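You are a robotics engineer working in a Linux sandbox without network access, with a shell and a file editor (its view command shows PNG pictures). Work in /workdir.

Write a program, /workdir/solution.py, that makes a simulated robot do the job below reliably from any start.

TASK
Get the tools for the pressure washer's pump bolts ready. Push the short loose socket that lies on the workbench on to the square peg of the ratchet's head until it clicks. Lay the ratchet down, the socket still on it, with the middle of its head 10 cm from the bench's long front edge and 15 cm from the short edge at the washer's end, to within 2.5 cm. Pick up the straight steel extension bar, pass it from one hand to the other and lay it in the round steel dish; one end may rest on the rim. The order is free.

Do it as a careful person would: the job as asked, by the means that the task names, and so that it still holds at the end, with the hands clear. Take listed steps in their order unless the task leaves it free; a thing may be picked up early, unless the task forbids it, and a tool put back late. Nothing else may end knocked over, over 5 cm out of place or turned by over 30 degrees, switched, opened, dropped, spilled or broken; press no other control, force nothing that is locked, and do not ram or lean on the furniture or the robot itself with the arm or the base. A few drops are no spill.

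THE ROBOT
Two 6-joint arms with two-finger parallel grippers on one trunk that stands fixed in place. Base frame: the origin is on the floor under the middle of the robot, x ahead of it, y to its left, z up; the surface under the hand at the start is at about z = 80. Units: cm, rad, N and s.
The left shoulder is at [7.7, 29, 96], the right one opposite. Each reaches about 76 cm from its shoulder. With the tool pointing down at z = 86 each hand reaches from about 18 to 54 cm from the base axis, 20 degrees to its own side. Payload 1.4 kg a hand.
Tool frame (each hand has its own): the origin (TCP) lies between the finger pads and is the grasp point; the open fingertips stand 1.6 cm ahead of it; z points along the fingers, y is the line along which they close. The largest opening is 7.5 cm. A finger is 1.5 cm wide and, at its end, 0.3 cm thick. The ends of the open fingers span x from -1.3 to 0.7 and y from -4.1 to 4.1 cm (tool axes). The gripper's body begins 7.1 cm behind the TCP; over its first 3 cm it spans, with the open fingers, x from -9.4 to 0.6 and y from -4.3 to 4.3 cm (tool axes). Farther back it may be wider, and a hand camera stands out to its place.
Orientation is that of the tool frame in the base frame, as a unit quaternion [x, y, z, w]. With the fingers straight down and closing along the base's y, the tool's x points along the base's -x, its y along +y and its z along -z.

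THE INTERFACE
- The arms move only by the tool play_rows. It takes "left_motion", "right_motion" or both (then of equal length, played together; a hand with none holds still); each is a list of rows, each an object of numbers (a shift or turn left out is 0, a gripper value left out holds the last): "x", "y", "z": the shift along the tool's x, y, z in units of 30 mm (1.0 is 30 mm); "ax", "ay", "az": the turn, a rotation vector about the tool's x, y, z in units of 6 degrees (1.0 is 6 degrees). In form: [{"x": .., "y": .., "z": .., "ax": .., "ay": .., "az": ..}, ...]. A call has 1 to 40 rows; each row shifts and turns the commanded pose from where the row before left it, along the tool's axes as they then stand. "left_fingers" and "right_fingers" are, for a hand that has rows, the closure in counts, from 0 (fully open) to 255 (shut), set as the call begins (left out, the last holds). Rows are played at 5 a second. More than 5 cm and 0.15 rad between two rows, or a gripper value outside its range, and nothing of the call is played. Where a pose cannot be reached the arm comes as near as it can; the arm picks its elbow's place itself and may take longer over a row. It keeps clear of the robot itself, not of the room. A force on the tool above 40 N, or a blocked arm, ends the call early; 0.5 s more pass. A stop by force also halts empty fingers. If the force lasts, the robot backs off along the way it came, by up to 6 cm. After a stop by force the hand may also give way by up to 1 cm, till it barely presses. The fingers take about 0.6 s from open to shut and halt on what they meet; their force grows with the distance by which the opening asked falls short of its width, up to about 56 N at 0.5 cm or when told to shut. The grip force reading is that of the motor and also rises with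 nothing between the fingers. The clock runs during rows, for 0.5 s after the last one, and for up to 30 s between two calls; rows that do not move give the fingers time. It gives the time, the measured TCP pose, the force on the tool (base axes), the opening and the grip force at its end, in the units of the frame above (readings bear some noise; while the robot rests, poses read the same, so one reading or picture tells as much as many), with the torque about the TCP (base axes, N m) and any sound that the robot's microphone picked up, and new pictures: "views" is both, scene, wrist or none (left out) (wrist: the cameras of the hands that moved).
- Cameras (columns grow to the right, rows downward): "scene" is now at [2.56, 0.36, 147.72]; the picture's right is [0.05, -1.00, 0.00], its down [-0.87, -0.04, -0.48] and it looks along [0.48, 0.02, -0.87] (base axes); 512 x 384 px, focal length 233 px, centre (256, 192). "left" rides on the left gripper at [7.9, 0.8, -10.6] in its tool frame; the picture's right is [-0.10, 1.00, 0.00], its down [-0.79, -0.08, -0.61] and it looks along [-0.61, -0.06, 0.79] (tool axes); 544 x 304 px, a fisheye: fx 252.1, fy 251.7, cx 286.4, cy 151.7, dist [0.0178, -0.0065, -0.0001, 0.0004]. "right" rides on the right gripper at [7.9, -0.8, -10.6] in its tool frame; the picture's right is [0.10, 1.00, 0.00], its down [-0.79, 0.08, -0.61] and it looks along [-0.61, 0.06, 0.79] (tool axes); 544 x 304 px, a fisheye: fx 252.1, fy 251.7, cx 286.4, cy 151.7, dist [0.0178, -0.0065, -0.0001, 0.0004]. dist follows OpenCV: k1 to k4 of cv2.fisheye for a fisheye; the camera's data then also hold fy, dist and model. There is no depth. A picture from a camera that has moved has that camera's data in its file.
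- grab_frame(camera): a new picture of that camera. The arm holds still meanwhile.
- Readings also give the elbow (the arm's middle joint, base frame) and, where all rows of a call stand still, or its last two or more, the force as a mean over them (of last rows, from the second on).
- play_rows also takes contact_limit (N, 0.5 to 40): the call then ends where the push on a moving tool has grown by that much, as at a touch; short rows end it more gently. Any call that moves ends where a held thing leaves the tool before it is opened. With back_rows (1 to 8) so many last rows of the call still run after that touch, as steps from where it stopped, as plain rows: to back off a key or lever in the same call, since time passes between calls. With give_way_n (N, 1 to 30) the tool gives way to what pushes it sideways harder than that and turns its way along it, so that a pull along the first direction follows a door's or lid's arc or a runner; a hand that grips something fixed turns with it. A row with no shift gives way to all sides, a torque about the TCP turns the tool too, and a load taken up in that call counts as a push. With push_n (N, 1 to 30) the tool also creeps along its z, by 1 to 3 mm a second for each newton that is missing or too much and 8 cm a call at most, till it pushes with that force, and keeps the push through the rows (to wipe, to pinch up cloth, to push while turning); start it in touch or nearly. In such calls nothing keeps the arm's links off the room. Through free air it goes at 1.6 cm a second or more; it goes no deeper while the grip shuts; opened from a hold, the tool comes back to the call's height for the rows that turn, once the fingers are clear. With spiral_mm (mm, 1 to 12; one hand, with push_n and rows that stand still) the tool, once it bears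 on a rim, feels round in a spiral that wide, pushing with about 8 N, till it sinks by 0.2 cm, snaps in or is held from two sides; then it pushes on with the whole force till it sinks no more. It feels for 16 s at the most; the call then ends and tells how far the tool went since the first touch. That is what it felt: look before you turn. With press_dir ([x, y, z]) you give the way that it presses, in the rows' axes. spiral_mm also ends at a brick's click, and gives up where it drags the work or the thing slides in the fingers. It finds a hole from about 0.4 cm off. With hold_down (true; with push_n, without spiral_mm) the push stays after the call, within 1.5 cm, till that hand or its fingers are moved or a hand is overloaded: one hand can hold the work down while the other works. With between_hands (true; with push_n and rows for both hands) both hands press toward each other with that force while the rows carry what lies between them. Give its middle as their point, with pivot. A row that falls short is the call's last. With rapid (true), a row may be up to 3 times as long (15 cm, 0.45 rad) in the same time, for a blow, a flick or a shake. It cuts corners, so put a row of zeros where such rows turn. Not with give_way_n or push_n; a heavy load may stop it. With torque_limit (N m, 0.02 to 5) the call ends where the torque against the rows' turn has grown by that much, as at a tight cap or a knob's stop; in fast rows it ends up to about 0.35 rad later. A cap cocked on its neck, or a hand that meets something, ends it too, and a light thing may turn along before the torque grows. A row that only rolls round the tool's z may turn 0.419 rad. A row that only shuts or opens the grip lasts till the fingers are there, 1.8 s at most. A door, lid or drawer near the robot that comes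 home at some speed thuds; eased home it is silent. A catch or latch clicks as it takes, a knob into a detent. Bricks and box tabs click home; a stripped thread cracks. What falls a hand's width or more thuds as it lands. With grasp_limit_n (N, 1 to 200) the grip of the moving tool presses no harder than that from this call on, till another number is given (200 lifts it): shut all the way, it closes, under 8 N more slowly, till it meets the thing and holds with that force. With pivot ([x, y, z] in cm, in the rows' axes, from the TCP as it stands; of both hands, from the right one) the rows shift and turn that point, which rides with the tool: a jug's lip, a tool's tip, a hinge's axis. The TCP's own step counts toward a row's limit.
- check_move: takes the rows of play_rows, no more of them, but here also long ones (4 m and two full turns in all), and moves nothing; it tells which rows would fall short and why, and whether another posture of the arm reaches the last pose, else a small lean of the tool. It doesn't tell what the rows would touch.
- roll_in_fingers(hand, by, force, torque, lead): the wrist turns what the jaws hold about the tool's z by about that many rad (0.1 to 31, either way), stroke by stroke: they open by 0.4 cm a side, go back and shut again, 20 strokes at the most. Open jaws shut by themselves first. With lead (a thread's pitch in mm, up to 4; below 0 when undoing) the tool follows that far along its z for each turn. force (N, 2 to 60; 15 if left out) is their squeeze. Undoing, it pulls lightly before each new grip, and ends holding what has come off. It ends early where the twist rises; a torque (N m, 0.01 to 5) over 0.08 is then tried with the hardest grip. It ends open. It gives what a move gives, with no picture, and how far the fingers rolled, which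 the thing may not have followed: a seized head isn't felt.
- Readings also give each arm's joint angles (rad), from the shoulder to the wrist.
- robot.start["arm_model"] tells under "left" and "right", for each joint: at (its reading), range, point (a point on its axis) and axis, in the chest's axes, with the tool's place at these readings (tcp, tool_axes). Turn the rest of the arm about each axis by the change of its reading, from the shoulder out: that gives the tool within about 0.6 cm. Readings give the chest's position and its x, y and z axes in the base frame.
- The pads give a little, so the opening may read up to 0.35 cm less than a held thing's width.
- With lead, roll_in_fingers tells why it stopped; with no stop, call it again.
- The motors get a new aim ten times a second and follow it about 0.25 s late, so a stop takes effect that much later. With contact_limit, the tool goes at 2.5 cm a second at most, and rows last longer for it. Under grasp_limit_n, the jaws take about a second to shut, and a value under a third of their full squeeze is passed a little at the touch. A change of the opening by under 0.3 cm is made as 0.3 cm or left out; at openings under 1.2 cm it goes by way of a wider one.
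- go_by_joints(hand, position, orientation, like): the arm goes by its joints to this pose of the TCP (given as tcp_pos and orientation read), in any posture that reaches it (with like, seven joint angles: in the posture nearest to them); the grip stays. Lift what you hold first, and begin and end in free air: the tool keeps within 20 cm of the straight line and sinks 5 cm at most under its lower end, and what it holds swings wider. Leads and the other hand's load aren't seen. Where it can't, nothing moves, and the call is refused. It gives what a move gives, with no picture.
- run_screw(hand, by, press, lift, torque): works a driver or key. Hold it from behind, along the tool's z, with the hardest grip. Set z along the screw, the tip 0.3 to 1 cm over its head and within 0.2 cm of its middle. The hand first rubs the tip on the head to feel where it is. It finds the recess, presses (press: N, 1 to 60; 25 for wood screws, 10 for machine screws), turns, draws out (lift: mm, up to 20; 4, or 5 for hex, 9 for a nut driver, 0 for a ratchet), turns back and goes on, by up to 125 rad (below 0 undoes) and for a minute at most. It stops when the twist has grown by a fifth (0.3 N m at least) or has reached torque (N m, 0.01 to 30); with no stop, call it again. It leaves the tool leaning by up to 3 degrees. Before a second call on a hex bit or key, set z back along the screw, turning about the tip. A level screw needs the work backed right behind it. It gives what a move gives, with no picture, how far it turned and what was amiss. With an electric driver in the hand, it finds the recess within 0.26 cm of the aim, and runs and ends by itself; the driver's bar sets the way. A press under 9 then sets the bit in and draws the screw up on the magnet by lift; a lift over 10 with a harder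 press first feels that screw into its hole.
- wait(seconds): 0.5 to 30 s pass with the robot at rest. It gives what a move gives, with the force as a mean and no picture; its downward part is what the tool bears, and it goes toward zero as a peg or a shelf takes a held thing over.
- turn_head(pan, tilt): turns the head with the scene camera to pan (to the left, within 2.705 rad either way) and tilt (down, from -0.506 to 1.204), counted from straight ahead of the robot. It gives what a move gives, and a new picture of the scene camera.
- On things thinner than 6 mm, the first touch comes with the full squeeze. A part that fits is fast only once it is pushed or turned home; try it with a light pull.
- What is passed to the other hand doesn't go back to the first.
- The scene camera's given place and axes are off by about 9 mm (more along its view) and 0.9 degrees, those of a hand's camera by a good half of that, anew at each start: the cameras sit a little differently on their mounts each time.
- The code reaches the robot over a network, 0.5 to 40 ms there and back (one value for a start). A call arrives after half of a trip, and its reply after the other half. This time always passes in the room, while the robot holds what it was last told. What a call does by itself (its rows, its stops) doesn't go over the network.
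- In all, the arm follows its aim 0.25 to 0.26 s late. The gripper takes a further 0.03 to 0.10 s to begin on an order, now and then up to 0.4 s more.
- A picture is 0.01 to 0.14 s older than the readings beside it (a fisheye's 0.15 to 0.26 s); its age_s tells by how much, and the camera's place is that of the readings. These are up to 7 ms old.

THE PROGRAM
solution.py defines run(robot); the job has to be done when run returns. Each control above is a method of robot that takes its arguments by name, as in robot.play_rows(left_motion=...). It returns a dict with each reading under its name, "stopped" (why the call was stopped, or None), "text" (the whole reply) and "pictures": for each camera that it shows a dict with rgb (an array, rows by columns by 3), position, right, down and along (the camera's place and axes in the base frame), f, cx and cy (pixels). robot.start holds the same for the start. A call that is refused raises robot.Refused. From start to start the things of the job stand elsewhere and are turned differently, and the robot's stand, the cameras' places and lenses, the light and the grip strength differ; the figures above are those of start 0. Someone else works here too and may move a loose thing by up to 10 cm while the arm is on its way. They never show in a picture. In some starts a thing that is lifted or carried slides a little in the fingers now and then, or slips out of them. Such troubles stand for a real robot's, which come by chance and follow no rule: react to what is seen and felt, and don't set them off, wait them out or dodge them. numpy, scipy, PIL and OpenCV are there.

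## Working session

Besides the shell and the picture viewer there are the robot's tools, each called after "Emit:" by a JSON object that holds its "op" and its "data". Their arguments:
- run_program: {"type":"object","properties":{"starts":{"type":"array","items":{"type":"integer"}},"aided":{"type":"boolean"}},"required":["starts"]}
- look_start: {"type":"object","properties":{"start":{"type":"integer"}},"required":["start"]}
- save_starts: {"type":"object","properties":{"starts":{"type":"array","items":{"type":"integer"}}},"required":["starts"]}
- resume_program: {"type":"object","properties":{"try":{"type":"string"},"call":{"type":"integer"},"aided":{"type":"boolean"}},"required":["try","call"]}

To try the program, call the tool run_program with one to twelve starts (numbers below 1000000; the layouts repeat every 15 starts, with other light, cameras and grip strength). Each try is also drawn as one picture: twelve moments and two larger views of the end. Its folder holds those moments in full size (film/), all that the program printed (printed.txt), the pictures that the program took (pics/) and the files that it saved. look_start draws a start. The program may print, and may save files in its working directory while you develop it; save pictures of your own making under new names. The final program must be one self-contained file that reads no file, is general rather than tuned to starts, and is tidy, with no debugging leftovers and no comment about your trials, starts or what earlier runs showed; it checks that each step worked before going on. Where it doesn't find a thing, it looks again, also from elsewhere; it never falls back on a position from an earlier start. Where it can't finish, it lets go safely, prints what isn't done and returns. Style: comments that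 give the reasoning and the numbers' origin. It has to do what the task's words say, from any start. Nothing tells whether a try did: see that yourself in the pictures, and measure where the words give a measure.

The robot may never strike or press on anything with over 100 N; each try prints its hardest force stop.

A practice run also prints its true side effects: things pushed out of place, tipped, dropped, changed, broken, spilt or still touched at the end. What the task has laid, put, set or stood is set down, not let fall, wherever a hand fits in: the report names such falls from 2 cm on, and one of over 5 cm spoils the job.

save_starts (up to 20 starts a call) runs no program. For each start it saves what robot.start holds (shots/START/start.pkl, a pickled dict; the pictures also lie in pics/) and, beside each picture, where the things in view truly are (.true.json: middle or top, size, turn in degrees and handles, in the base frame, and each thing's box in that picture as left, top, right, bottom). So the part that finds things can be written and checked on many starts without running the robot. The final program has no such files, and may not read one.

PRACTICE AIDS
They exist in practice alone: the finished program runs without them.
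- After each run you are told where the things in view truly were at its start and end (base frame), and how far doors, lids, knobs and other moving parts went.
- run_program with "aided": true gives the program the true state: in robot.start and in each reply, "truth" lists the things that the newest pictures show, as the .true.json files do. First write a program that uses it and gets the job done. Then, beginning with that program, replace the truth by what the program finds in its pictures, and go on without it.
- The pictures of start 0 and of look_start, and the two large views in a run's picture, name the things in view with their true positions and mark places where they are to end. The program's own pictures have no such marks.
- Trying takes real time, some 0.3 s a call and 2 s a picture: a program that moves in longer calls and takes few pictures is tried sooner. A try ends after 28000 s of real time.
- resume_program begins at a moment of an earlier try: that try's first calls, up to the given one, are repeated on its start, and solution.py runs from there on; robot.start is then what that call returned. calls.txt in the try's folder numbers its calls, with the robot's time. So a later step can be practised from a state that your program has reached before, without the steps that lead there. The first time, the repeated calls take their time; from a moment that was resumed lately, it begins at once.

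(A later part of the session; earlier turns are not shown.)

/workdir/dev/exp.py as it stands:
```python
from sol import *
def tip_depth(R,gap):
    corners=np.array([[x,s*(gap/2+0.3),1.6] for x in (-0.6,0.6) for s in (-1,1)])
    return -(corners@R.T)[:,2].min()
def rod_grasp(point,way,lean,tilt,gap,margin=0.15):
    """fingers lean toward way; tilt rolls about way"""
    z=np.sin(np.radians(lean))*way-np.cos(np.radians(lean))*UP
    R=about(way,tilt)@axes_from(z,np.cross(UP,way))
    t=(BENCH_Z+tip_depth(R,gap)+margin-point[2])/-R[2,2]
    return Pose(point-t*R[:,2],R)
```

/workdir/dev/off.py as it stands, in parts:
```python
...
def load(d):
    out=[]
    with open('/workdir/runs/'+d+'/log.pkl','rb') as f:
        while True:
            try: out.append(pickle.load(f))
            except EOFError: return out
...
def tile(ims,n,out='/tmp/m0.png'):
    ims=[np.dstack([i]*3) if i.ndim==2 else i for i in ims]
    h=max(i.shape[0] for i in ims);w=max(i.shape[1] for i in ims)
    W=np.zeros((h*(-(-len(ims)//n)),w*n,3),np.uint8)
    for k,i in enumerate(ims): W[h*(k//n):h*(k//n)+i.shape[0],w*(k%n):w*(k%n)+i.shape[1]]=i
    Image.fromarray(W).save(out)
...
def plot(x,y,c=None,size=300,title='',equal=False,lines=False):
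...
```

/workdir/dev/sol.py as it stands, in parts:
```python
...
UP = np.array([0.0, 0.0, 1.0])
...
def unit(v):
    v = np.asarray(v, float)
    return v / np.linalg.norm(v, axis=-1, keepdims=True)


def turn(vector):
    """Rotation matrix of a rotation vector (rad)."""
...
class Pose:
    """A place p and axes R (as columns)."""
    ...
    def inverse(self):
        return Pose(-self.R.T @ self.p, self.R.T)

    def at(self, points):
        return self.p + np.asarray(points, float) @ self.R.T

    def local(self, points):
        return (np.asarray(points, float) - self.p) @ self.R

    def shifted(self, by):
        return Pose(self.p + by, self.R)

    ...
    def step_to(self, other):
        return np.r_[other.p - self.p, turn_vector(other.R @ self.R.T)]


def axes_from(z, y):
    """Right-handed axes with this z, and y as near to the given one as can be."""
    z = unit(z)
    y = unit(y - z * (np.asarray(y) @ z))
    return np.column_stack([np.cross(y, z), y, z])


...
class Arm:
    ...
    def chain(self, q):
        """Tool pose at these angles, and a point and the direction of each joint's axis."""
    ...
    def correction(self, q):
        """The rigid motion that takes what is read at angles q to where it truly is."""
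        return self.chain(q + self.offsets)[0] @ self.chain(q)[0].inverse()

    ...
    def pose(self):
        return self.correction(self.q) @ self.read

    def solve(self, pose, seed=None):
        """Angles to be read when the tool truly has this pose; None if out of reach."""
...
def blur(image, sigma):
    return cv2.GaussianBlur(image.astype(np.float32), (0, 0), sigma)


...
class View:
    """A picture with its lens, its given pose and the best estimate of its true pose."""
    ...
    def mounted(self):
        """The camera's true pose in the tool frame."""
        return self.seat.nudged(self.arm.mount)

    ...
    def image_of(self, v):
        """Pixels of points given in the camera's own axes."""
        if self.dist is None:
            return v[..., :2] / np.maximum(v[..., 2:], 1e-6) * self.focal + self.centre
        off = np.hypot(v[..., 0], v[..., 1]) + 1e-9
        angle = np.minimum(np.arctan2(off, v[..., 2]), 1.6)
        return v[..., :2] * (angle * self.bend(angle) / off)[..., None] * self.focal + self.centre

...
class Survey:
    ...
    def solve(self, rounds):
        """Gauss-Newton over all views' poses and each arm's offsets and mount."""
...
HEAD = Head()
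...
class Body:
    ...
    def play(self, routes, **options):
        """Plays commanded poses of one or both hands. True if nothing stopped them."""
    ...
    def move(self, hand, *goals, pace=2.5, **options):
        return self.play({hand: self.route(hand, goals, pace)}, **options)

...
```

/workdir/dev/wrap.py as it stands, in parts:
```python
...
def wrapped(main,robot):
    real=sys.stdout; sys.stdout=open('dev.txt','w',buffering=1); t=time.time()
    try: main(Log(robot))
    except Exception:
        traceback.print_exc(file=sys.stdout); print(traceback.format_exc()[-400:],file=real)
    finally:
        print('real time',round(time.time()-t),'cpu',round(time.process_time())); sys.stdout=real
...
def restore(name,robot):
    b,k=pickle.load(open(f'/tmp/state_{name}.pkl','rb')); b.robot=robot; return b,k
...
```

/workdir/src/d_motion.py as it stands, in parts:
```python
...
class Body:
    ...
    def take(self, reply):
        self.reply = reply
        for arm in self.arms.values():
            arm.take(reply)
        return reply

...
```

```bash
cd /workdir; cat > /tmp/t3.py <<'EOF'
import sys; sys.path.insert(0,'/workdir/dev')
from off import *
b,k=pickle.load(open('/tmp/state_d.pkl','rb')); H,inhand=k['H'],k['inhand']; arm=b.arms['right']
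def dot(v,p,r=5):
    g=blur(v.grey,1.0)-blur(v.grey,3); x,y=np.round(p).astype(int); w=g[y-r:y+r+1,x-r:x+r+1]; i,j=np.unravel_index(w.argmin(),w.shape); y+=i-r; x+=j-r
    f=lambda a,b,c:(a-c)/(2*(a-2*b+c)); return np.array([x+f(*g[y,x-1:x+2]),y+f(*g[y-1:y+2,x])]),g[y,x]
rows=[];ims=[]
for run in ('015_start8','018_start8'):
  L=load(run)
  for i,(n,kk,r) in enumerate(L[1:]):
    if 'right' not in r['pictures']: continue
    arm.take(r); v=View(r['pictures']['right'],arm); z=H.local((arm.pose@inhand).p)[2]; tz=[t for t in r['truth'] if t['name']=='socket'][0]['centre'][2]
    cam=v.mounted()
    # head assumed under the socket
    Hl=inhand@Pose([0,0,1.1+(tz-84.6)*1.0 if tz<84.45 else 1.1],np.diag([1,1,1]))@Pose([0,0,0],np.array([[0,-1,0],[-1,0,0],[0,0,-1.]]))
    depth=1.1 if tz>84.45 else 1.1-(0.74-z)
    Hl=inhand@Pose([0,0,depth],np.array([[0,-1,0],[-1,0,0],[0,0,-1.]]))
    px=v.image_of(cam.local(Hl.at(HEAD.SCREWS))); offs=[]
    for p,s in zip(px,HEAD.SCREWS):
        q,d=dot(v,p)
        J=np.array([v.image_of(cam.local(Hl.at(s+e)))-p for e in ([.1,0,0],[0,.1,0])]).T/0.1
        offs+=[*np.linalg.solve(J,q-p),d]
    # socket's place in the picture
    c=v.image_of(cam.local(inhand.at([0,0,-2.7])));x,y=np.round(c).astype(int); w=v.grey[y-22:y+22,x-16:x+16]
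    if not rows: ref=w.copy()
    sh=cv2.phaseCorrelate(ref,w)[0]
    print(run[:3],i+91,round(z,2),tz,np.array(offs),np.array(sh)); rows.append([-offs[3],-offs[4],1 if tz<84.45 else -1])
    if i%9==0: ims.append(cv2.resize(v.rgb[60:190,230:350][::-1,::-1],None,fx=3,fy=3))
rows=np.array(rows); tile([plot(rows[:,0],rows[:,1],rows[:,2],size=390,equal=True)]+ims,5)
EOF
python3 /tmp/t3.py
```

```text
015 99 0.63 84.4 [ 0.03  0.17 -0.49  0.06  0.13 -0.62] [0.  0.5]
015 109 0.81 84.6 [ 0.12  0.14 -0.43  0.2   0.12 -0.63] [-0.18  0.44]
015 119 0.82 84.6 [ 0.2  -0.03 -0.42  0.24 -0.05 -0.58] [-0.36  0.43]
015 128 0.79 84.6 [ 0.06  0.22 -0.41  0.13  0.24 -0.58] [-0.23  1.27]
015 138 0.83 84.6 [ 0.19  0.07 -0.34  0.25  0.07 -0.56] [-0.27  0.46]
015 144 0.81 84.6 [ 0.12  0.16 -0.33  0.2   0.14 -0.62] [-0.28  1.41]
015 152 0.8 84.6 [-0.5   0.13 -0.1   0.26  0.17 -0.59] [-0.21  0.61]
015 162 0.81 84.6 [ 0.03  0.27 -0.34  0.08  0.26 -0.57] [-0.98  0.48]
015 169 0.79 84.6 [ 0.17  0.05 -0.28  0.27  0.07 -0.57] [-0.09  0.51]
015 179 0.83 84.6 [ 0.04  0.23 -0.14  0.15  0.25 -0.61] [-0.26  0.55]
015 181 0.8 84.6 [ 0.19  0.04 -0.2   0.31  0.07 -0.57] [-0.17  0.44]
015 191 0.59 84.4 [ 0.02  0.19 -0.5   0.05  0.14 -0.6 ] [-0.15  1.46]
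015 192 0.24 84.1 [ 0.01  0.11 -0.51  0.08  0.09 -0.55] [-0.4   0.51]
015 193 0.02 83.9 [ 0.02  0.02 -0.43  0.09  0.02 -0.6 ] [-0.32  0.49]
015 194 -0.49 83.4 [-0.05 -0.04 -0.38  0.06  0.02 -0.6 ] [-0.27  0.52]
015 195 -0.55 83.4 [-0.01 -0.1  -0.41  0.1  -0.04 -0.62] [-0.04  0.61]
018 91 0.81 84.6 [ 0.2  -0.25 -0.57  0.22 -0.27 -0.59] [-0.28  0.55]
018 92 0.8 84.6 [ 0.23 -0.27 -0.59  0.23 -0.3  -0.61] [-0.21  0.46]
018 93 0.77 84.5 [ 0.07  0.04 -0.52  0.11  0.   -0.66] [-0.19  1.44]
018 94 0.77 84.5 [ 0.07 -0.03 -0.51  0.08 -0.03 -0.61] [-0.42  0.49]
018 95 0.79 84.6 [ 0.15 -0.11 -0.59  0.17 -0.13 -0.62] [-0.32  0.39]
018 96 0.78 84.6 [ 0.12 -0.08 -0.61  0.14 -0.12 -0.64] [-0.29  0.44]
018 97 0.76 84.5 [ 0.01  0.04 -0.47  0.    0.04 -0.62] [-0.27  0.44]
018 98 0.76 84.5 [ 0.02  0.02 -0.48  0.04 -0.01 -0.58] [-0.2   0.51]
018 99 0.52 84.3 [ 0.02  0.19 -0.51  0.09  0.14 -0.59] [-0.74  0.56]
018 100 0.5 84.3 [ 0.02  0.21 -0.45  0.09  0.14 -0.6 ] [-0.71  0.59]
018 101 0.79 84.6 [ 0.16 -0.12 -0.58  0.18 -0.15 -0.6 ] [-0.43  0.45]
018 102 0.81 84.6 [ 0.17 -0.11 -0.51  0.15 -0.15 -0.58] [-0.2   0.46]
018 103 0.49 84.2 [-0.01  0.19 -0.44  0.05  0.14 -0.61] [-0.23  0.54]
018 104 0.41 84.2 [-0.04  0.18 -0.48  0.05  0.12 -0.58] [-0.26  0.56]
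018 105 0.8 84.6 [-0.09  0.57 -0.33 -0.03  0.56 -0.34] [-0.87  0.54]
018 106 0.79 84.6 [-0.08  0.43 -0.37  0.01  0.44 -0.45] [-0.96  0.41]
018 107 0.79 84.6 [ 0.    0.22 -0.4   0.07  0.22 -0.56] [-0.4   0.45]
018 108 0.78 84.6 [ 0.05  0.17 -0.38  0.11  0.19 -0.56] [-0.34  0.43]
018 109 0.79 84.6 [ 0.21 -0.03 -0.51  0.24 -0.05 -0.55] [-0.29  0.47]
018 110 0.78 84.6 [ 0.2  -0.07 -0.52  0.24 -0.08 -0.6 ] [-0.26  0.46]
018 111 0.81 84.6 [ 0.08  0.16 -0.4   0.14  0.15 -0.53] [-0.19  0.62]
018 112 0.79 84.6 [ 0.09  0.14 -0.44  0.15  0.14 -0.54] [-0.22  0.62]
018 113 0.79 84.6 [ 0.1   0.11 -0.45  0.18  0.11 -0.58] [-0.23  0.44]
018 114 0.79 84.6 [ 0.1   0.15 -0.38  0.17  0.14 -0.54] [-0.23  0.34]
018 115 0.8 84.6 [ 0.17 -0.03 -0.48  0.19 -0.06 -0.64] [0.94 0.42]
018 116 0.77 84.6 [ 0.17 -0.06 -0.48  0.23 -0.07 -0.62] [0.89 0.39]
018 117 0.76 84.6 [ 0.1   0.15 -0.33  0.2   0.16 -0.62] [-0.86  0.42]
018 118 0.79 84.6 [ 0.16  0.06 -0.3   0.22  0.06 -0.54] [-0.14  0.49]
018 119 0.77 84.6 [ 0.17  0.06 -0.35  0.26  0.06 -0.54] [-0.4   1.47]
018 120 0.76 84.6 [ 0.09  0.17 -0.29  0.16  0.19 -0.56] [-0.24  1.28]
018 121 0.74 84.6 [ 0.09  0.13 -0.33  0.2   0.14 -0.55] [-0.14  0.54]
018 122 0.79 84.6 [ 0.09  0.19 -0.22  0.21  0.21 -0.56] [-0.14  0.63]
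018 123 0.78 84.6 [ 0.07  0.16 -0.21  0.2   0.19 -0.54] [-0.02  0.69]
018 124 0.78 84.6 [-0.06 -0.03 -0.11  0.14  0.44 -0.49] [-0.34  0.48]
018 125 0.76 84.5 [-0.09  0.06 -0.15  0.11  0.41 -0.51] [0.95 0.58]
018 126 0.77 84.6 [ 0.08  0.16 -0.17  0.26  0.12 -0.61] [-0.11  0.55]
018 127 0.75 84.6 [ 0.06  0.16 -0.17  0.23  0.12 -0.57] [-0.34  1.53]
018 128 0.73 84.6 [-0.33  0.29 -0.12  0.2   0.28 -0.57] [-0.34  1.53]
018 129 0.71 84.5 [-0.19  0.39 -0.15  0.19  0.29 -0.59] [-0.12  1.45]
018 130 0.73 84.6 [ 0.02 -0.1  -0.11  0.22  0.25 -0.56] [-0.33  1.54]
018 131 0.73 84.6 [ 0.07  0.15 -0.2   0.23  0.19 -0.56] [-0.12  0.61]
018 132 0.76 84.6 [ 0.07 -0.08 -0.11  0.23  0.27 -0.56] [-0.3   0.58]
018 133 0.74 84.5 [-0.15  0.37 -0.14  0.23  0.28 -0.63] [-0.12  0.56]
018 134 0.77 84.6 [ 0.33 -0.07 -0.13  0.35  0.   -0.63] [-0.23 -0.33]
018 135 0.73 84.6 [ 0.31 -0.03 -0.17  0.33  0.03 -0.62] [-0.1  0.6]
018 136 0.74 84.5 [-0.24  0.14 -0.13  0.33  0.13 -0.52] [-0.24  0.52]
018 137 0.73 84.5 [-0.15  0.2  -0.16  0.34  0.14 -0.56] [-0.86  0.47]
018 138 0.75 84.6 [-0.36 -0.15 -0.15  0.35  0.12 -0.52] [-0.23  1.5 ]
018 139 0.74 84.5 [-0.31 -0.05 -0.14  0.38  0.15 -0.52] [-0.16  1.5 ]
018 140 0.74 84.6 [ 0.11  0.02 -0.12  0.27  0.33 -0.59] [-0.28  0.53]
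018 141 0.73 84.5 [-0.12  0.38 -0.12  0.41  0.32 -0.44] [-0.67  0.48]
018 142 0.73 84.6 [ 0.08  0.14 -0.15  0.3   0.09 -0.56] [-0.9   0.49]
018 143 0.72 84.6 [ 0.22  0.06 -0.33  0.32  0.1  -0.59] [-1.05  0.83]
018 144 0.71 84.6 [ 0.07  0.19 -0.12  0.21  0.23 -0.58] [-0.09  0.58]
```

View /tmp/m0.png

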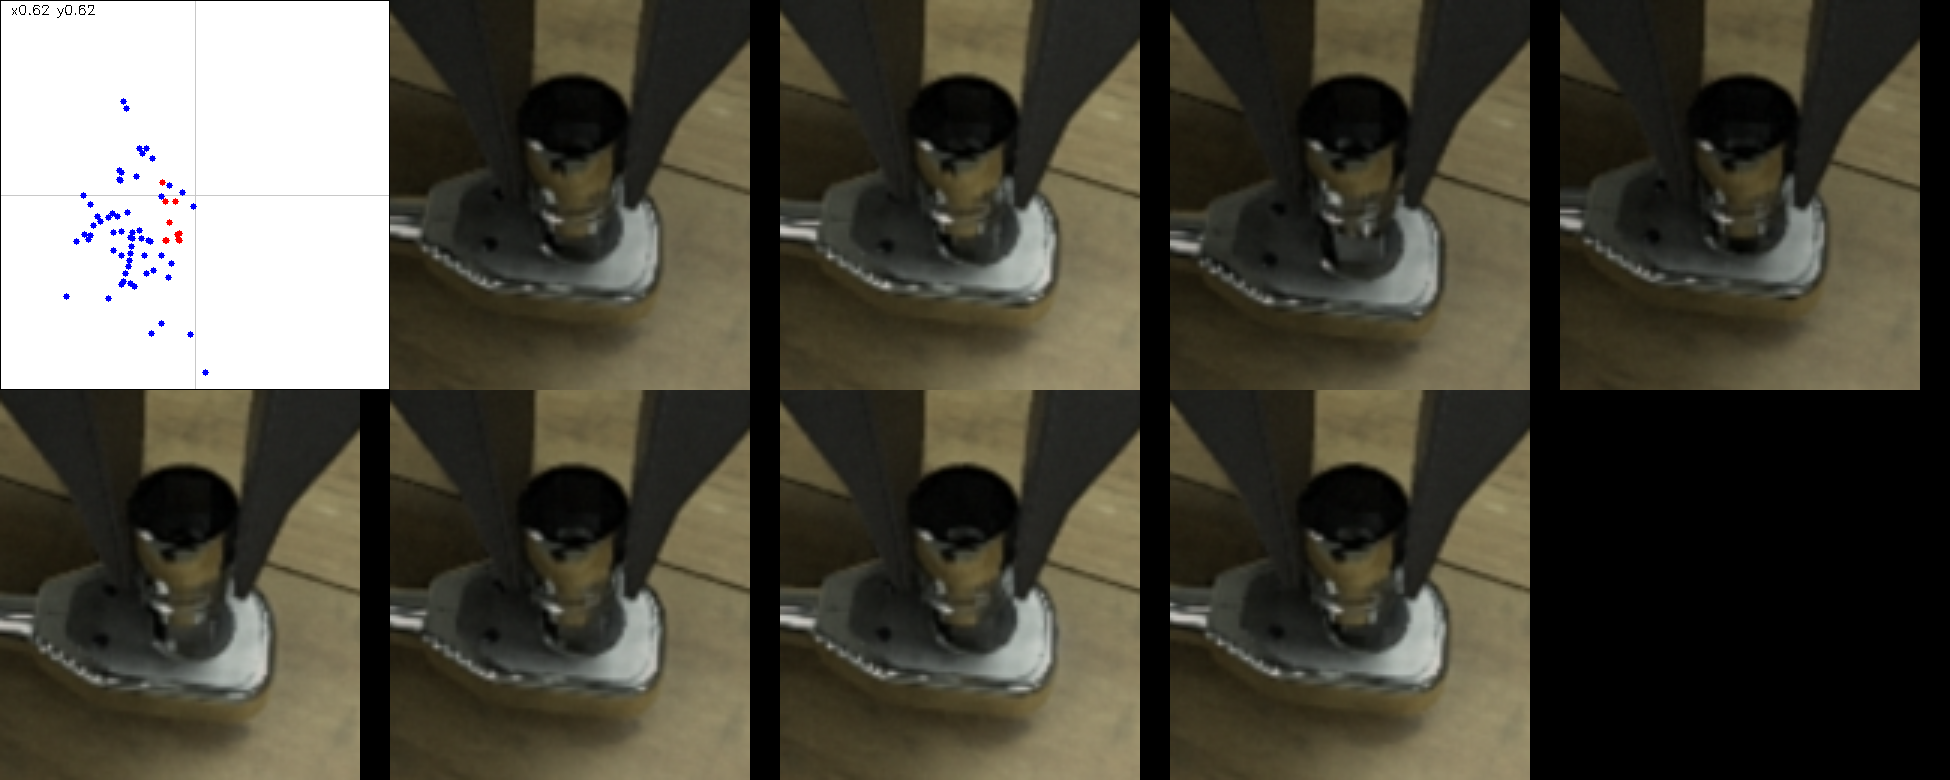

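```bash
cd /workdir; cat > /tmp/t4.py <<'EOF'
import sys; sys.path.insert(0,'/workdir/dev')
from off import *
b,k=pickle.load(open('/tmp/state_d.pkl','rb')); H,inhand=k['H'],k['inhand']; arm=b.arms['right']; aim=arm.aim
L=load('018_start8')
for i,(n,kk,r) in enumerate(L[1:]):
    for row in kk['right_motion']:
        aim=aim@Pose(3*np.array([row[c] for c in 'xyz']),turn(np.radians(6)*np.array([row[c] for c in ('ax','ay','az')])))
    arm.take(r); t,pts,ax=arm.chain(arm.q); J=np.vstack([np.cross(ax,t.p-pts).T,ax.T])
    if len(kk['right_motion'])<25: print(i+91,len(kk['right_motion']),H.local((arm.correction(arm.q)@aim@inhand).p),H.local((arm.pose@inhand).p),np.degrees(np.linalg.solve(J,arm.read.step_to(aim))),r['clock'])
EOF
python3 /tmp/t4.py
```

```text
91 17 [ 0.07  0.26 -0.7 ] [-0.12  0.46  0.81] [-0.21  1.23  1.44 -1.7  -0.07 -0.3 ] 144.9
93 17 [-0.01  0.16 -0.71] [0.01 0.23 0.77] [-0.22  1.48  0.92 -1.66 -0.5  -0.2 ] 154.4
95 17 [-0.01  0.11 -0.69] [-0.06  0.33  0.79] [-0.21  1.05  1.69 -2.   -0.48 -0.29] 163.9
97 17 [ 0.21  0.06 -0.66] [0.13 0.25 0.76] [-0.34  0.91  1.77 -2.09 -0.67 -0.43] 173.4
99 17 [ 0.13 -0.01 -0.64] [0.03 0.12 0.52] [-0.28  1.28  0.57 -0.94 -0.43 -0.25] 182.8
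100 17 [ 0.14  0.09 -0.7 ] [0.03 0.12 0.5 ] [-0.37  1.14  0.86 -1.41 -0.48 -0.34] 186.8
101 17 [ 0.06  0.21 -0.68] [-0.01  0.38  0.79] [-0.25  1.14  1.49 -1.88 -0.43 -0.22] 190.7
103 17 [ 0.09  0.01 -0.68] [0.07 0.14 0.49] [-0.38  1.37  0.47 -0.95 -0.86 -0.34] 200.2
104 17 [ 0.05  0.01 -0.68] [0.04 0.13 0.41] [-0.38  1.33  0.34 -0.84 -0.92 -0.46] 204.2
105 17 [ 0.05 -0.03 -0.68] [ 0.16 -0.22  0.8 ] [-0.36  1.65  0.59 -1.95 -0.71 -0.35] 208.1
107 17 [ 0.26  0.12 -0.68] [0.14 0.09 0.79] [-0.44  1.65  0.61 -1.46 -0.5  -0.42] 217.6
109 17 [ 0.24  0.38 -0.66] [-0.02  0.35  0.79] [-0.64  1.75  0.4  -1.14 -0.66 -0.72] 227.1
111 17 [ 0.42  0.3  -0.65] [0.12 0.14 0.81] [-0.76  1.86  0.21 -1.17 -0.61 -0.73] 236.6
113 17 [ 0.4   0.25 -0.63] [0.11 0.17 0.79] [-0.73  1.62  0.54 -1.31 -0.71 -0.81] 246.1
115 17 [ 0.32  0.48 -0.63] [-0.03  0.36  0.8 ] [-0.82  1.82  0.21 -1.04 -0.69 -0.78] 255.6
117 17 [ 0.49  0.26 -0.59] [0.08 0.14 0.76] [-0.91  1.63  0.36 -1.08 -0.76 -0.99] 265.1
118 17 [ 0.54  0.48 -0.59] [0.05 0.28 0.79] [-1.03  1.73  0.22 -1.04 -0.73 -1.11] 269.0
120 17 [ 0.55  0.49 -0.66] [0.09 0.18 0.76] [-0.99  1.72  0.29 -1.38 -0.59 -1.08] 278.5
122 17 [ 0.45  0.46 -0.63] [0.03 0.13 0.79] [-1.02  2.04 -0.2  -1.02 -0.71 -0.99] 288.0
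124 17 [ 0.59  0.37 -0.62] [ 0.14 -0.08  0.78] [-1.12  2.06 -0.32 -1.09 -0.73 -1.2 ] 297.5
126 17 [ 0.72  0.7  -0.61] [0.06 0.26 0.77] [-1.28  1.96 -0.21 -0.96 -0.53 -1.25] 307.0
128 17 [ 0.75  0.56 -0.6 ] [0.13 0.11 0.73] [-1.25  2.13 -0.59 -0.67 -0.61 -1.33] 316.5
130 17 [ 0.87  0.62 -0.7 ] [0.11 0.16 0.73] [-1.45  1.84  0.1  -1.23 -0.64 -1.42] 326.0
132 17 [ 0.82  0.72 -0.7 ] [0.12 0.12 0.76] [-1.41  2.03 -0.19 -1.31 -0.53 -1.39] 335.5
134 17 [ 0.77  0.87 -0.67] [-0.08  0.32  0.77] [-1.55  2.32 -0.7  -0.6  -0.56 -1.52] 345.0
136 17 [ 0.97  0.9  -0.68] [0.05 0.28 0.74] [-1.73  2.13 -0.44 -0.9  -0.72 -1.7 ] 354.5
138 17 [ 0.89  0.95 -0.68] [0.01 0.32 0.75] [-1.61  2.19 -0.53 -0.9  -0.55 -1.7 ] 364.0
140 17 [ 0.94  0.79 -0.65] [0.01 0.08 0.74] [-1.78  1.97 -0.26 -1.19 -0.69 -1.76] 373.5
142 17 [ 1.22  1.07 -0.65] [0.1  0.36 0.73] [-1.97  2.19 -0.65 -0.7  -0.62 -1.93] 382.9
144 17 [ 1.26  0.99 -0.64] [0.18 0.22 0.71] [-1.89  2.34 -0.98 -0.53 -0.46 -1.87] 392.4
```

```bash
cd /workdir; cat > solution.py <<'EOF'
import sys; sys.path.insert(0,'/workdir/dev')
from sol import *
from wrap import *
from exp import *
def main(robot):
    b,k=restore('d',robot); s=b.survey; h='right'; arm=b.arms[h]; L=b.arms['left']; robot.n=90
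    b.move(h,arm.pose.shifted(3*UP))
    def rows(r): b.take(robot.play_rows(right_motion=r))
    def ref():
        rows([dict(y=0.4,x=0.4,z=-0.3)]+[{}]*2+[dict(y=-0.1,x=-0.1,z=0.075)]*4+[{}]); return arm.chain(arm.q)[0]
    ref(); p0=ref()
    def rep(tag):
        nonlocal p0
        p=ref(); print(tag,p0.local(p.p),np.degrees(p0.step_to(p)[3:])); p0=p
    rep('none'); rep('none')
    for i in range(3): rows([dict(y=0.004)]*3+[dict(y=-0.012)]+[dict(y=0.004)]*3+[dict(y=-0.012)]+[dict(y=0.004)]*3+[dict(y=-0.012)])
    rep('small rows, zero sum (rounding gives -0.27)')
    for i in range(10): rows([dict(y=0.01)])
    rep('10 calls of 0.03')
    for i in range(3):
        pts=[0.3*np.array([np.cos(a),np.sin(a)])*min(1,a/2,(4*np.pi-a)/3) for a in np.linspace(0,4*np.pi,25)]
        rows([dict(x=float(d[0]),y=float(d[1])) for d in np.diff(pts,axis=0)])
    rep('3 stirs')
    for i in range(4): rows([dict(z=-0.3)]*4+[{}]+[dict(z=0.1)]*12)
    rep('4 pecks')
    for i in range(10): rows([dict(az=0.02)])
    rep('10 calls of 0.12 deg')
    for i in range(2): rows([dict(y=-0.005)]*10)
    rep('20 rows of -0.015')
def run(robot): wrapped(main,robot)
EOF
```

```text
(no output)
```

Emit:
{"op": "resume_program", "data": {"try": "012_start8", "call": 90}}

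```text
start 8: the program ran to its end; ended at 223 s after 43 calls; force stops 0; side effects: ratchet is still touched; socket is still touched; picture: runs/019_start8/film.png
truly, at the start (base frame, cm): ratchet middle [45.1, 4.1, 81.6], turned -90.0 degrees; workbench top [73.2, -47.4, 80.0], turned -90.0 degrees; extension bar middle [36.8, -18.8, 80.7], turned -91.0 degrees; steel parts dish middle [54.0, -17.0, 82.1], turned -90.0 degrees; socket middle [40.0, 0.0, 81.3], turned -90.0 degrees; pump bolt middle [69.5, 13.8, 80.6], turned -138.0 degrees; right washer wheel middle [73.5, -16.4, 95.3], turned to 0.0 degrees (shut 0.0, open 360.0)
truly, at the end (base frame, cm): ratchet middle [37.1, 4.2, 81.6], turned -75.0 degrees; workbench top [73.2, -47.4, 80.0], turned -90.0 degrees; extension bar middle [36.8, -18.8, 80.7], turned -91.0 degrees; steel parts dish middle [54.0, -17.0, 82.1], turned -90.0 degrees; socket middle [38.4, -3.4, 88.5], turned -77.0 degrees; pump bolt middle [69.5, 13.8, 80.6], turned -138.0 degrees; right washer wheel middle [73.5, -16.4, 95.3], turned to 0.0 degrees (shut 0.0, open 360.0)
truly, parts that move: right washer wheel turns from 0 (shut) to 360 (open) degrees: 0 at the start, 0 to 0 on the way, 0 at the end
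```

```bash
cd /workdir; cat runs/019_start8/dev.txt | cut -c1-300 | head -60
```

```text
none [ 0.01  0.09 -0.13] [ 0.04 -0.05  0.  ]
none [-0.1  -0.05  0.07] [ 0.1  -0.13 -0.  ]
small rows, zero sum (rounding gives -0.27) [ 0.05 -0.07  0.07] [-0.1   0.14 -0.06]
10 calls of 0.03 [ 0.15  0.23 -0.06] [-0.1   0.12  0.06]
3 stirs [-0.23 -0.15 -0.19] [ 0.14 -0.17 -0.  ]
4 pecks [-0.04  0.14  0.38] [-0.17  0.22  0.  ]
10 calls of 0.12 deg [ 0.02 -0.05 -0.06] [-0.15 -0.04 -1.31]
20 rows of -0.015 [ 0.06 -0.2  -0.2 ] [ 0.07 -0.08  0.06]
real time 124 cpu 2
```

```bash
cd /workdir; cat >> dev/exp.py <<'EOF'
def dot(v,p,r=7):
    g=blur(v.grey,1.0)-blur(v.grey,3); x,y=np.round(p).astype(int); w=g[y-r:y+r+1,x-r:x+r+1]; i,j=np.unravel_index(w.argmin(),w.shape); y+=i-r; x+=j-r
    f=lambda a,b,c:(a-c)/(2*(a-2*b+c)); return np.array([x+f(*g[y,x-1:x+2]),y+f(*g[y-1:y+2,x])]),g[y,x]
def screw_off(v,inhand,depth=1.1):
    cam=v.mounted(); Hl=inhand@Pose([0,0,depth],np.array([[0,-1,0],[-1,0,0],[0,0,-1.]])); s=HEAD.SCREWS[1]
    p=v.image_of(cam.local(Hl.at(s))); q,d=dot(v,p)
    J=np.array([v.image_of(cam.local(Hl.at(s+e)))-p for e in ([.1,0,0],[0,.1,0])]).T/0.1
    return np.linalg.solve(J,q-p)
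EOF
cat > solution.py <<'EOF'
import sys; sys.path.insert(0,'/workdir/dev')
from sol import *
from wrap import *
from exp import *
def main(robot):
    b,k=restore('d',robot); s=b.survey; h='right'; arm=b.arms[h]; L=b.arms['left']; robot.n=90
    held,H,inhand=k['held'],k['H'],k['inhand']; rng=np.random.default_rng(1)
    Ri=axes_from(-H.R[:,2],-H.R[:,0])
    def true(a): return a.chain(a.q+a.offsets)[0]
    def at(x,y,z): return arm.correction(arm.q).inverse()@Pose(H.at([x,y,z]),Ri)@inhand.inverse()
    for x,y,z1 in [(0.2,0.3,-0.2),(-0.2,-0.15,-0.2),(0.3,-0.2,-0.2),(-0.2,0.3,-0.6),(0.25,0.1,-0.6)]:
        now=H.local((arm.correction(arm.q)@arm.aim@inhand).p)
        zs=np.r_[np.linspace(now[2],3.0,5)[1:],3.0,3.0,np.linspace(2.6,z1,10),z1]
        b.play({h:[at(x,y,z) for z in zs]},views='wrist'); c=np.array([x,y]); print('---')
        for i in range(12):
            p=H.local((true(arm)@inhand).p); e=screw_off(View(b.reply['pictures'][h],arm),inhand)-[0.06,0.135]
            print(robot.n,'cmd',c,'pos',p,'peg-socket',e,'peg',p[:2]+e,'F',arm.force,robot.truth['socket']['centre'][2])
            if p[2]<0.64: break
            c=c+0.3*unit(e)
            b.play({h:[at(*c,z1)]*2},views='wrist')
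def run(robot): wrapped(main,robot)
EOF
```

```text
(no output)
```

Emit:
{"op": "resume_program", "data": {"try": "012_start8", "call": 90, "aided": true}}

```text
start 8: the program ran to its end; ended at 188 s after 34 calls; force stops 0; side effects: ratchet is still touched; socket is still touched; picture: runs/020_start8/film.png
truly, at the start (base frame, cm): ratchet middle [45.1, 4.1, 81.6], turned -90.0 degrees; workbench top [73.2, -47.4, 80.0], turned -90.0 degrees; extension bar middle [36.8, -18.8, 80.7], turned -91.0 degrees; steel parts dish middle [54.0, -17.0, 82.1], turned -90.0 degrees; socket middle [40.0, 0.0, 81.3], turned -90.0 degrees; pump bolt middle [69.5, 13.8, 80.6], turned -138.0 degrees; right washer wheel middle [73.5, -16.4, 95.3], turned to 0.0 degrees (shut 0.0, open 360.0)
truly, at the end (base frame, cm): ratchet middle [37.1, 4.1, 81.6], turned -75.0 degrees; workbench top [73.2, -47.4, 80.0], turned -90.0 degrees; extension bar middle [36.8, -18.8, 80.7], turned -91.0 degrees; steel parts dish middle [54.0, -17.0, 82.1], turned -90.0 degrees; socket middle [38.8, -3.8, 84.3], turned -76.0 degrees; pump bolt middle [69.5, 13.8, 80.6], turned -138.0 degrees; right washer wheel middle [73.5, -16.4, 95.3], turned to 0.0 degrees (shut 0.0, open 360.0)
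truly, parts that move: right washer wheel turns from 0 (shut) to 360 (open) degrees: 0 at the start, 0 to 0 on the way, 0 at the end
```

```bash
cd /workdir; cat runs/020_start8/dev.txt | cut -c1-300 | head -80
```

```text
---
91 cmd [0.2 0.3] pos [-0.04  0.48  0.84] peg-socket [ 0.12 -0.44] peg [0.07 0.04] F [3.6 2.1 4.2] 84.6
92 cmd [0.28 0.01] pos [-0.1   0.51  0.82] peg-socket [ 0.16 -0.45] peg [0.06 0.06] F [4.6 3.9 4.3] 84.6
93 cmd [ 0.38 -0.27] pos [-0.08  0.47  0.81] peg-socket [ 0.14 -0.47] peg [ 0.06 -0.  ] F [4.8 3.9 5.2] 84.6
94 cmd [ 0.46 -0.56] pos [-0.14  0.37  0.79] peg-socket [ 0.17 -0.49] peg [ 0.03 -0.12] F [4.9 3.2 5.3] 84.6
95 cmd [ 0.56 -0.84] pos [-0.14  0.38  0.82] peg-socket [ 0.17 -0.49] peg [ 0.03 -0.11] F [5.1 3.3 4.5] 84.6
96 cmd [ 0.66 -1.13] pos [-0.07  0.32  0.81] peg-socket [ 0.15 -0.37] peg [ 0.08 -0.06] F [3.7 3.4 5.4] 84.6
97 cmd [ 0.77 -1.41] pos [ 0.11 -0.04  0.52] peg-socket [-0.1   0.11] peg [0.01 0.07] F [4.1 3.8 3.2] 84.2
---
98 cmd [-0.2  -0.15] pos [-0.28  0.08  0.8 ] peg-socket [ 0.25 -0.14] peg [-0.03 -0.07] F [2.1 1.  3.2] 84.6
99 cmd [ 0.06 -0.3 ] pos [-0.16  0.13  0.84] peg-socket [ 0.25 -0.15] peg [ 0.09 -0.02] F [1.8 2.4 4.5] 84.6
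100 cmd [ 0.32 -0.46] pos [-0.18  0.19  0.88] peg-socket [ 0.27 -0.16] peg [0.09 0.04] F [6.2 4.9 5.6] 84.6
101 cmd [ 0.57 -0.61] pos [-0.06  0.12  0.8 ] peg-socket [ 0.27 -0.14] peg [ 0.22 -0.02] F [3.5 3.8 3.3] 84.6
102 cmd [ 0.84 -0.75] pos [-0.03  0.17  0.84] peg-socket [ 0.25 -0.13] peg [0.22 0.05] F [7.1 6.7 4.4] 84.6
103 cmd [ 1.11 -0.88] pos [0.01 0.15 0.82] peg-socket [ 0.25 -0.16] peg [ 0.26 -0.01] F [4.  4.3 3.8] 84.6
104 cmd [ 1.36 -1.04] pos [0.29 0.02 0.61] peg-socket [-0.03  0.06] peg [0.26 0.08] F [3.1 3.2 2.3] 84.3
---
105 cmd [ 0.3 -0.2] pos [ 0.12 -0.3   0.83] peg-socket [-0.07  0.31] peg [0.05 0.  ] F [4.8 3.9 5.2] 84.6
106 cmd [0.23 0.09] pos [ 0.12 -0.29  0.79] peg-socket [-0.06  0.31] peg [0.06 0.02] F [-3.4 -1.9  3. ] 84.6
107 cmd [0.18 0.39] pos [ 0.19 -0.25  0.81] peg-socket [-0.06  0.33] peg [0.13 0.08] F [-5.9 -4.1  2.4] 84.6
108 cmd [0.13 0.68] pos [ 0.28 -0.21  0.84] peg-socket [-0.07  0.3 ] peg [0.21 0.09] F [-9.4 -6.4  1.3] 84.6
109 cmd [0.06 0.98] pos [0.12 0.04 0.6 ] peg-socket [-0.01  0.11] peg [0.1  0.15] F [-4.9 -3.   1.6] 84.4
---
110 cmd [-0.2  0.3] pos [-0.26  0.27  0.83] peg-socket [ 0.37 -0.29] peg [ 0.11 -0.02] F [4.2 3.4 5.8] 84.6
111 cmd [0.03 0.11] pos [-0.18  0.32  0.85] peg-socket [ 0.34 -0.31] peg [0.15 0.01] F [3.8 3.2 6.2] 84.6
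112 cmd [ 0.26 -0.09] pos [-0.1   0.35  0.82] peg-socket [ 0.35 -0.32] peg [0.25 0.03] F [3.2 3.1 6.3] 84.6
113 cmd [ 0.48 -0.29] pos [-0.07  0.28  0.76] peg-socket [ 0.34 -0.32] peg [ 0.27 -0.03] F [3.8 2.6 5.7] 84.6
114 cmd [ 0.7 -0.5] pos [-0.08  0.32  0.79] peg-socket [ 0.32 -0.29] peg [0.23 0.03] F [3.  4.4 5.8] 84.6
115 cmd [ 0.92 -0.7 ] pos [-0.02  0.29  0.79] peg-socket [ 0.33 -0.29] peg [0.32 0.01] F [3.6 3.8 5.9] 84.6
116 cmd [ 1.15 -0.9 ] pos [0.04 0.31 0.81] peg-socket [ 0.36 -0.39] peg [ 0.4  -0.07] F [4.  5.3 5.2] 84.6
117 cmd [ 1.35 -1.11] pos [0.35 0.   0.6 ] peg-socket [0.01 0.04] peg [0.37 0.04] F [2.3 3.5 3.9] 84.4
---
118 cmd [0.25 0.1 ] pos [-0.01  0.28  0.79] peg-socket [ 0.13 -0.31] peg [ 0.11 -0.03] F [5.8 4.4 6.1] 84.6
119 cmd [ 0.36 -0.18] pos [-0.03  0.32  0.81] peg-socket [ 0.16 -0.31] peg [0.14 0.01] F [5.1 2.8 5.5] 84.6
120 cmd [ 0.5  -0.44] pos [-0.    0.28  0.82] peg-socket [ 0.15 -0.37] peg [ 0.15 -0.09] F [4.6 3.4 5.7] 84.6
121 cmd [ 0.61 -0.72] pos [-0.01  0.29  0.83] peg-socket [ 0.17 -0.37] peg [ 0.17 -0.07] F [4.4 3.4 6.6] 84.6
122 cmd [ 0.74 -0.99] pos [-0.    0.29  0.81] peg-socket [ 0.12 -0.34] peg [ 0.12 -0.05] F [5.5 3.8 5.8] 84.6
123 cmd [ 0.84 -1.28] pos [0.01 0.23 0.84] peg-socket [ 0.18 -0.34] peg [ 0.19 -0.11] F [5.8 3.9 5. ] 84.6
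124 cmd [ 0.98 -1.54] pos [ 0.15 -0.16  0.6 ] peg-socket [0.   0.11] peg [ 0.16 -0.05] F [3.2 2.8 3.2] 84.3
real time 133 cpu 3
```

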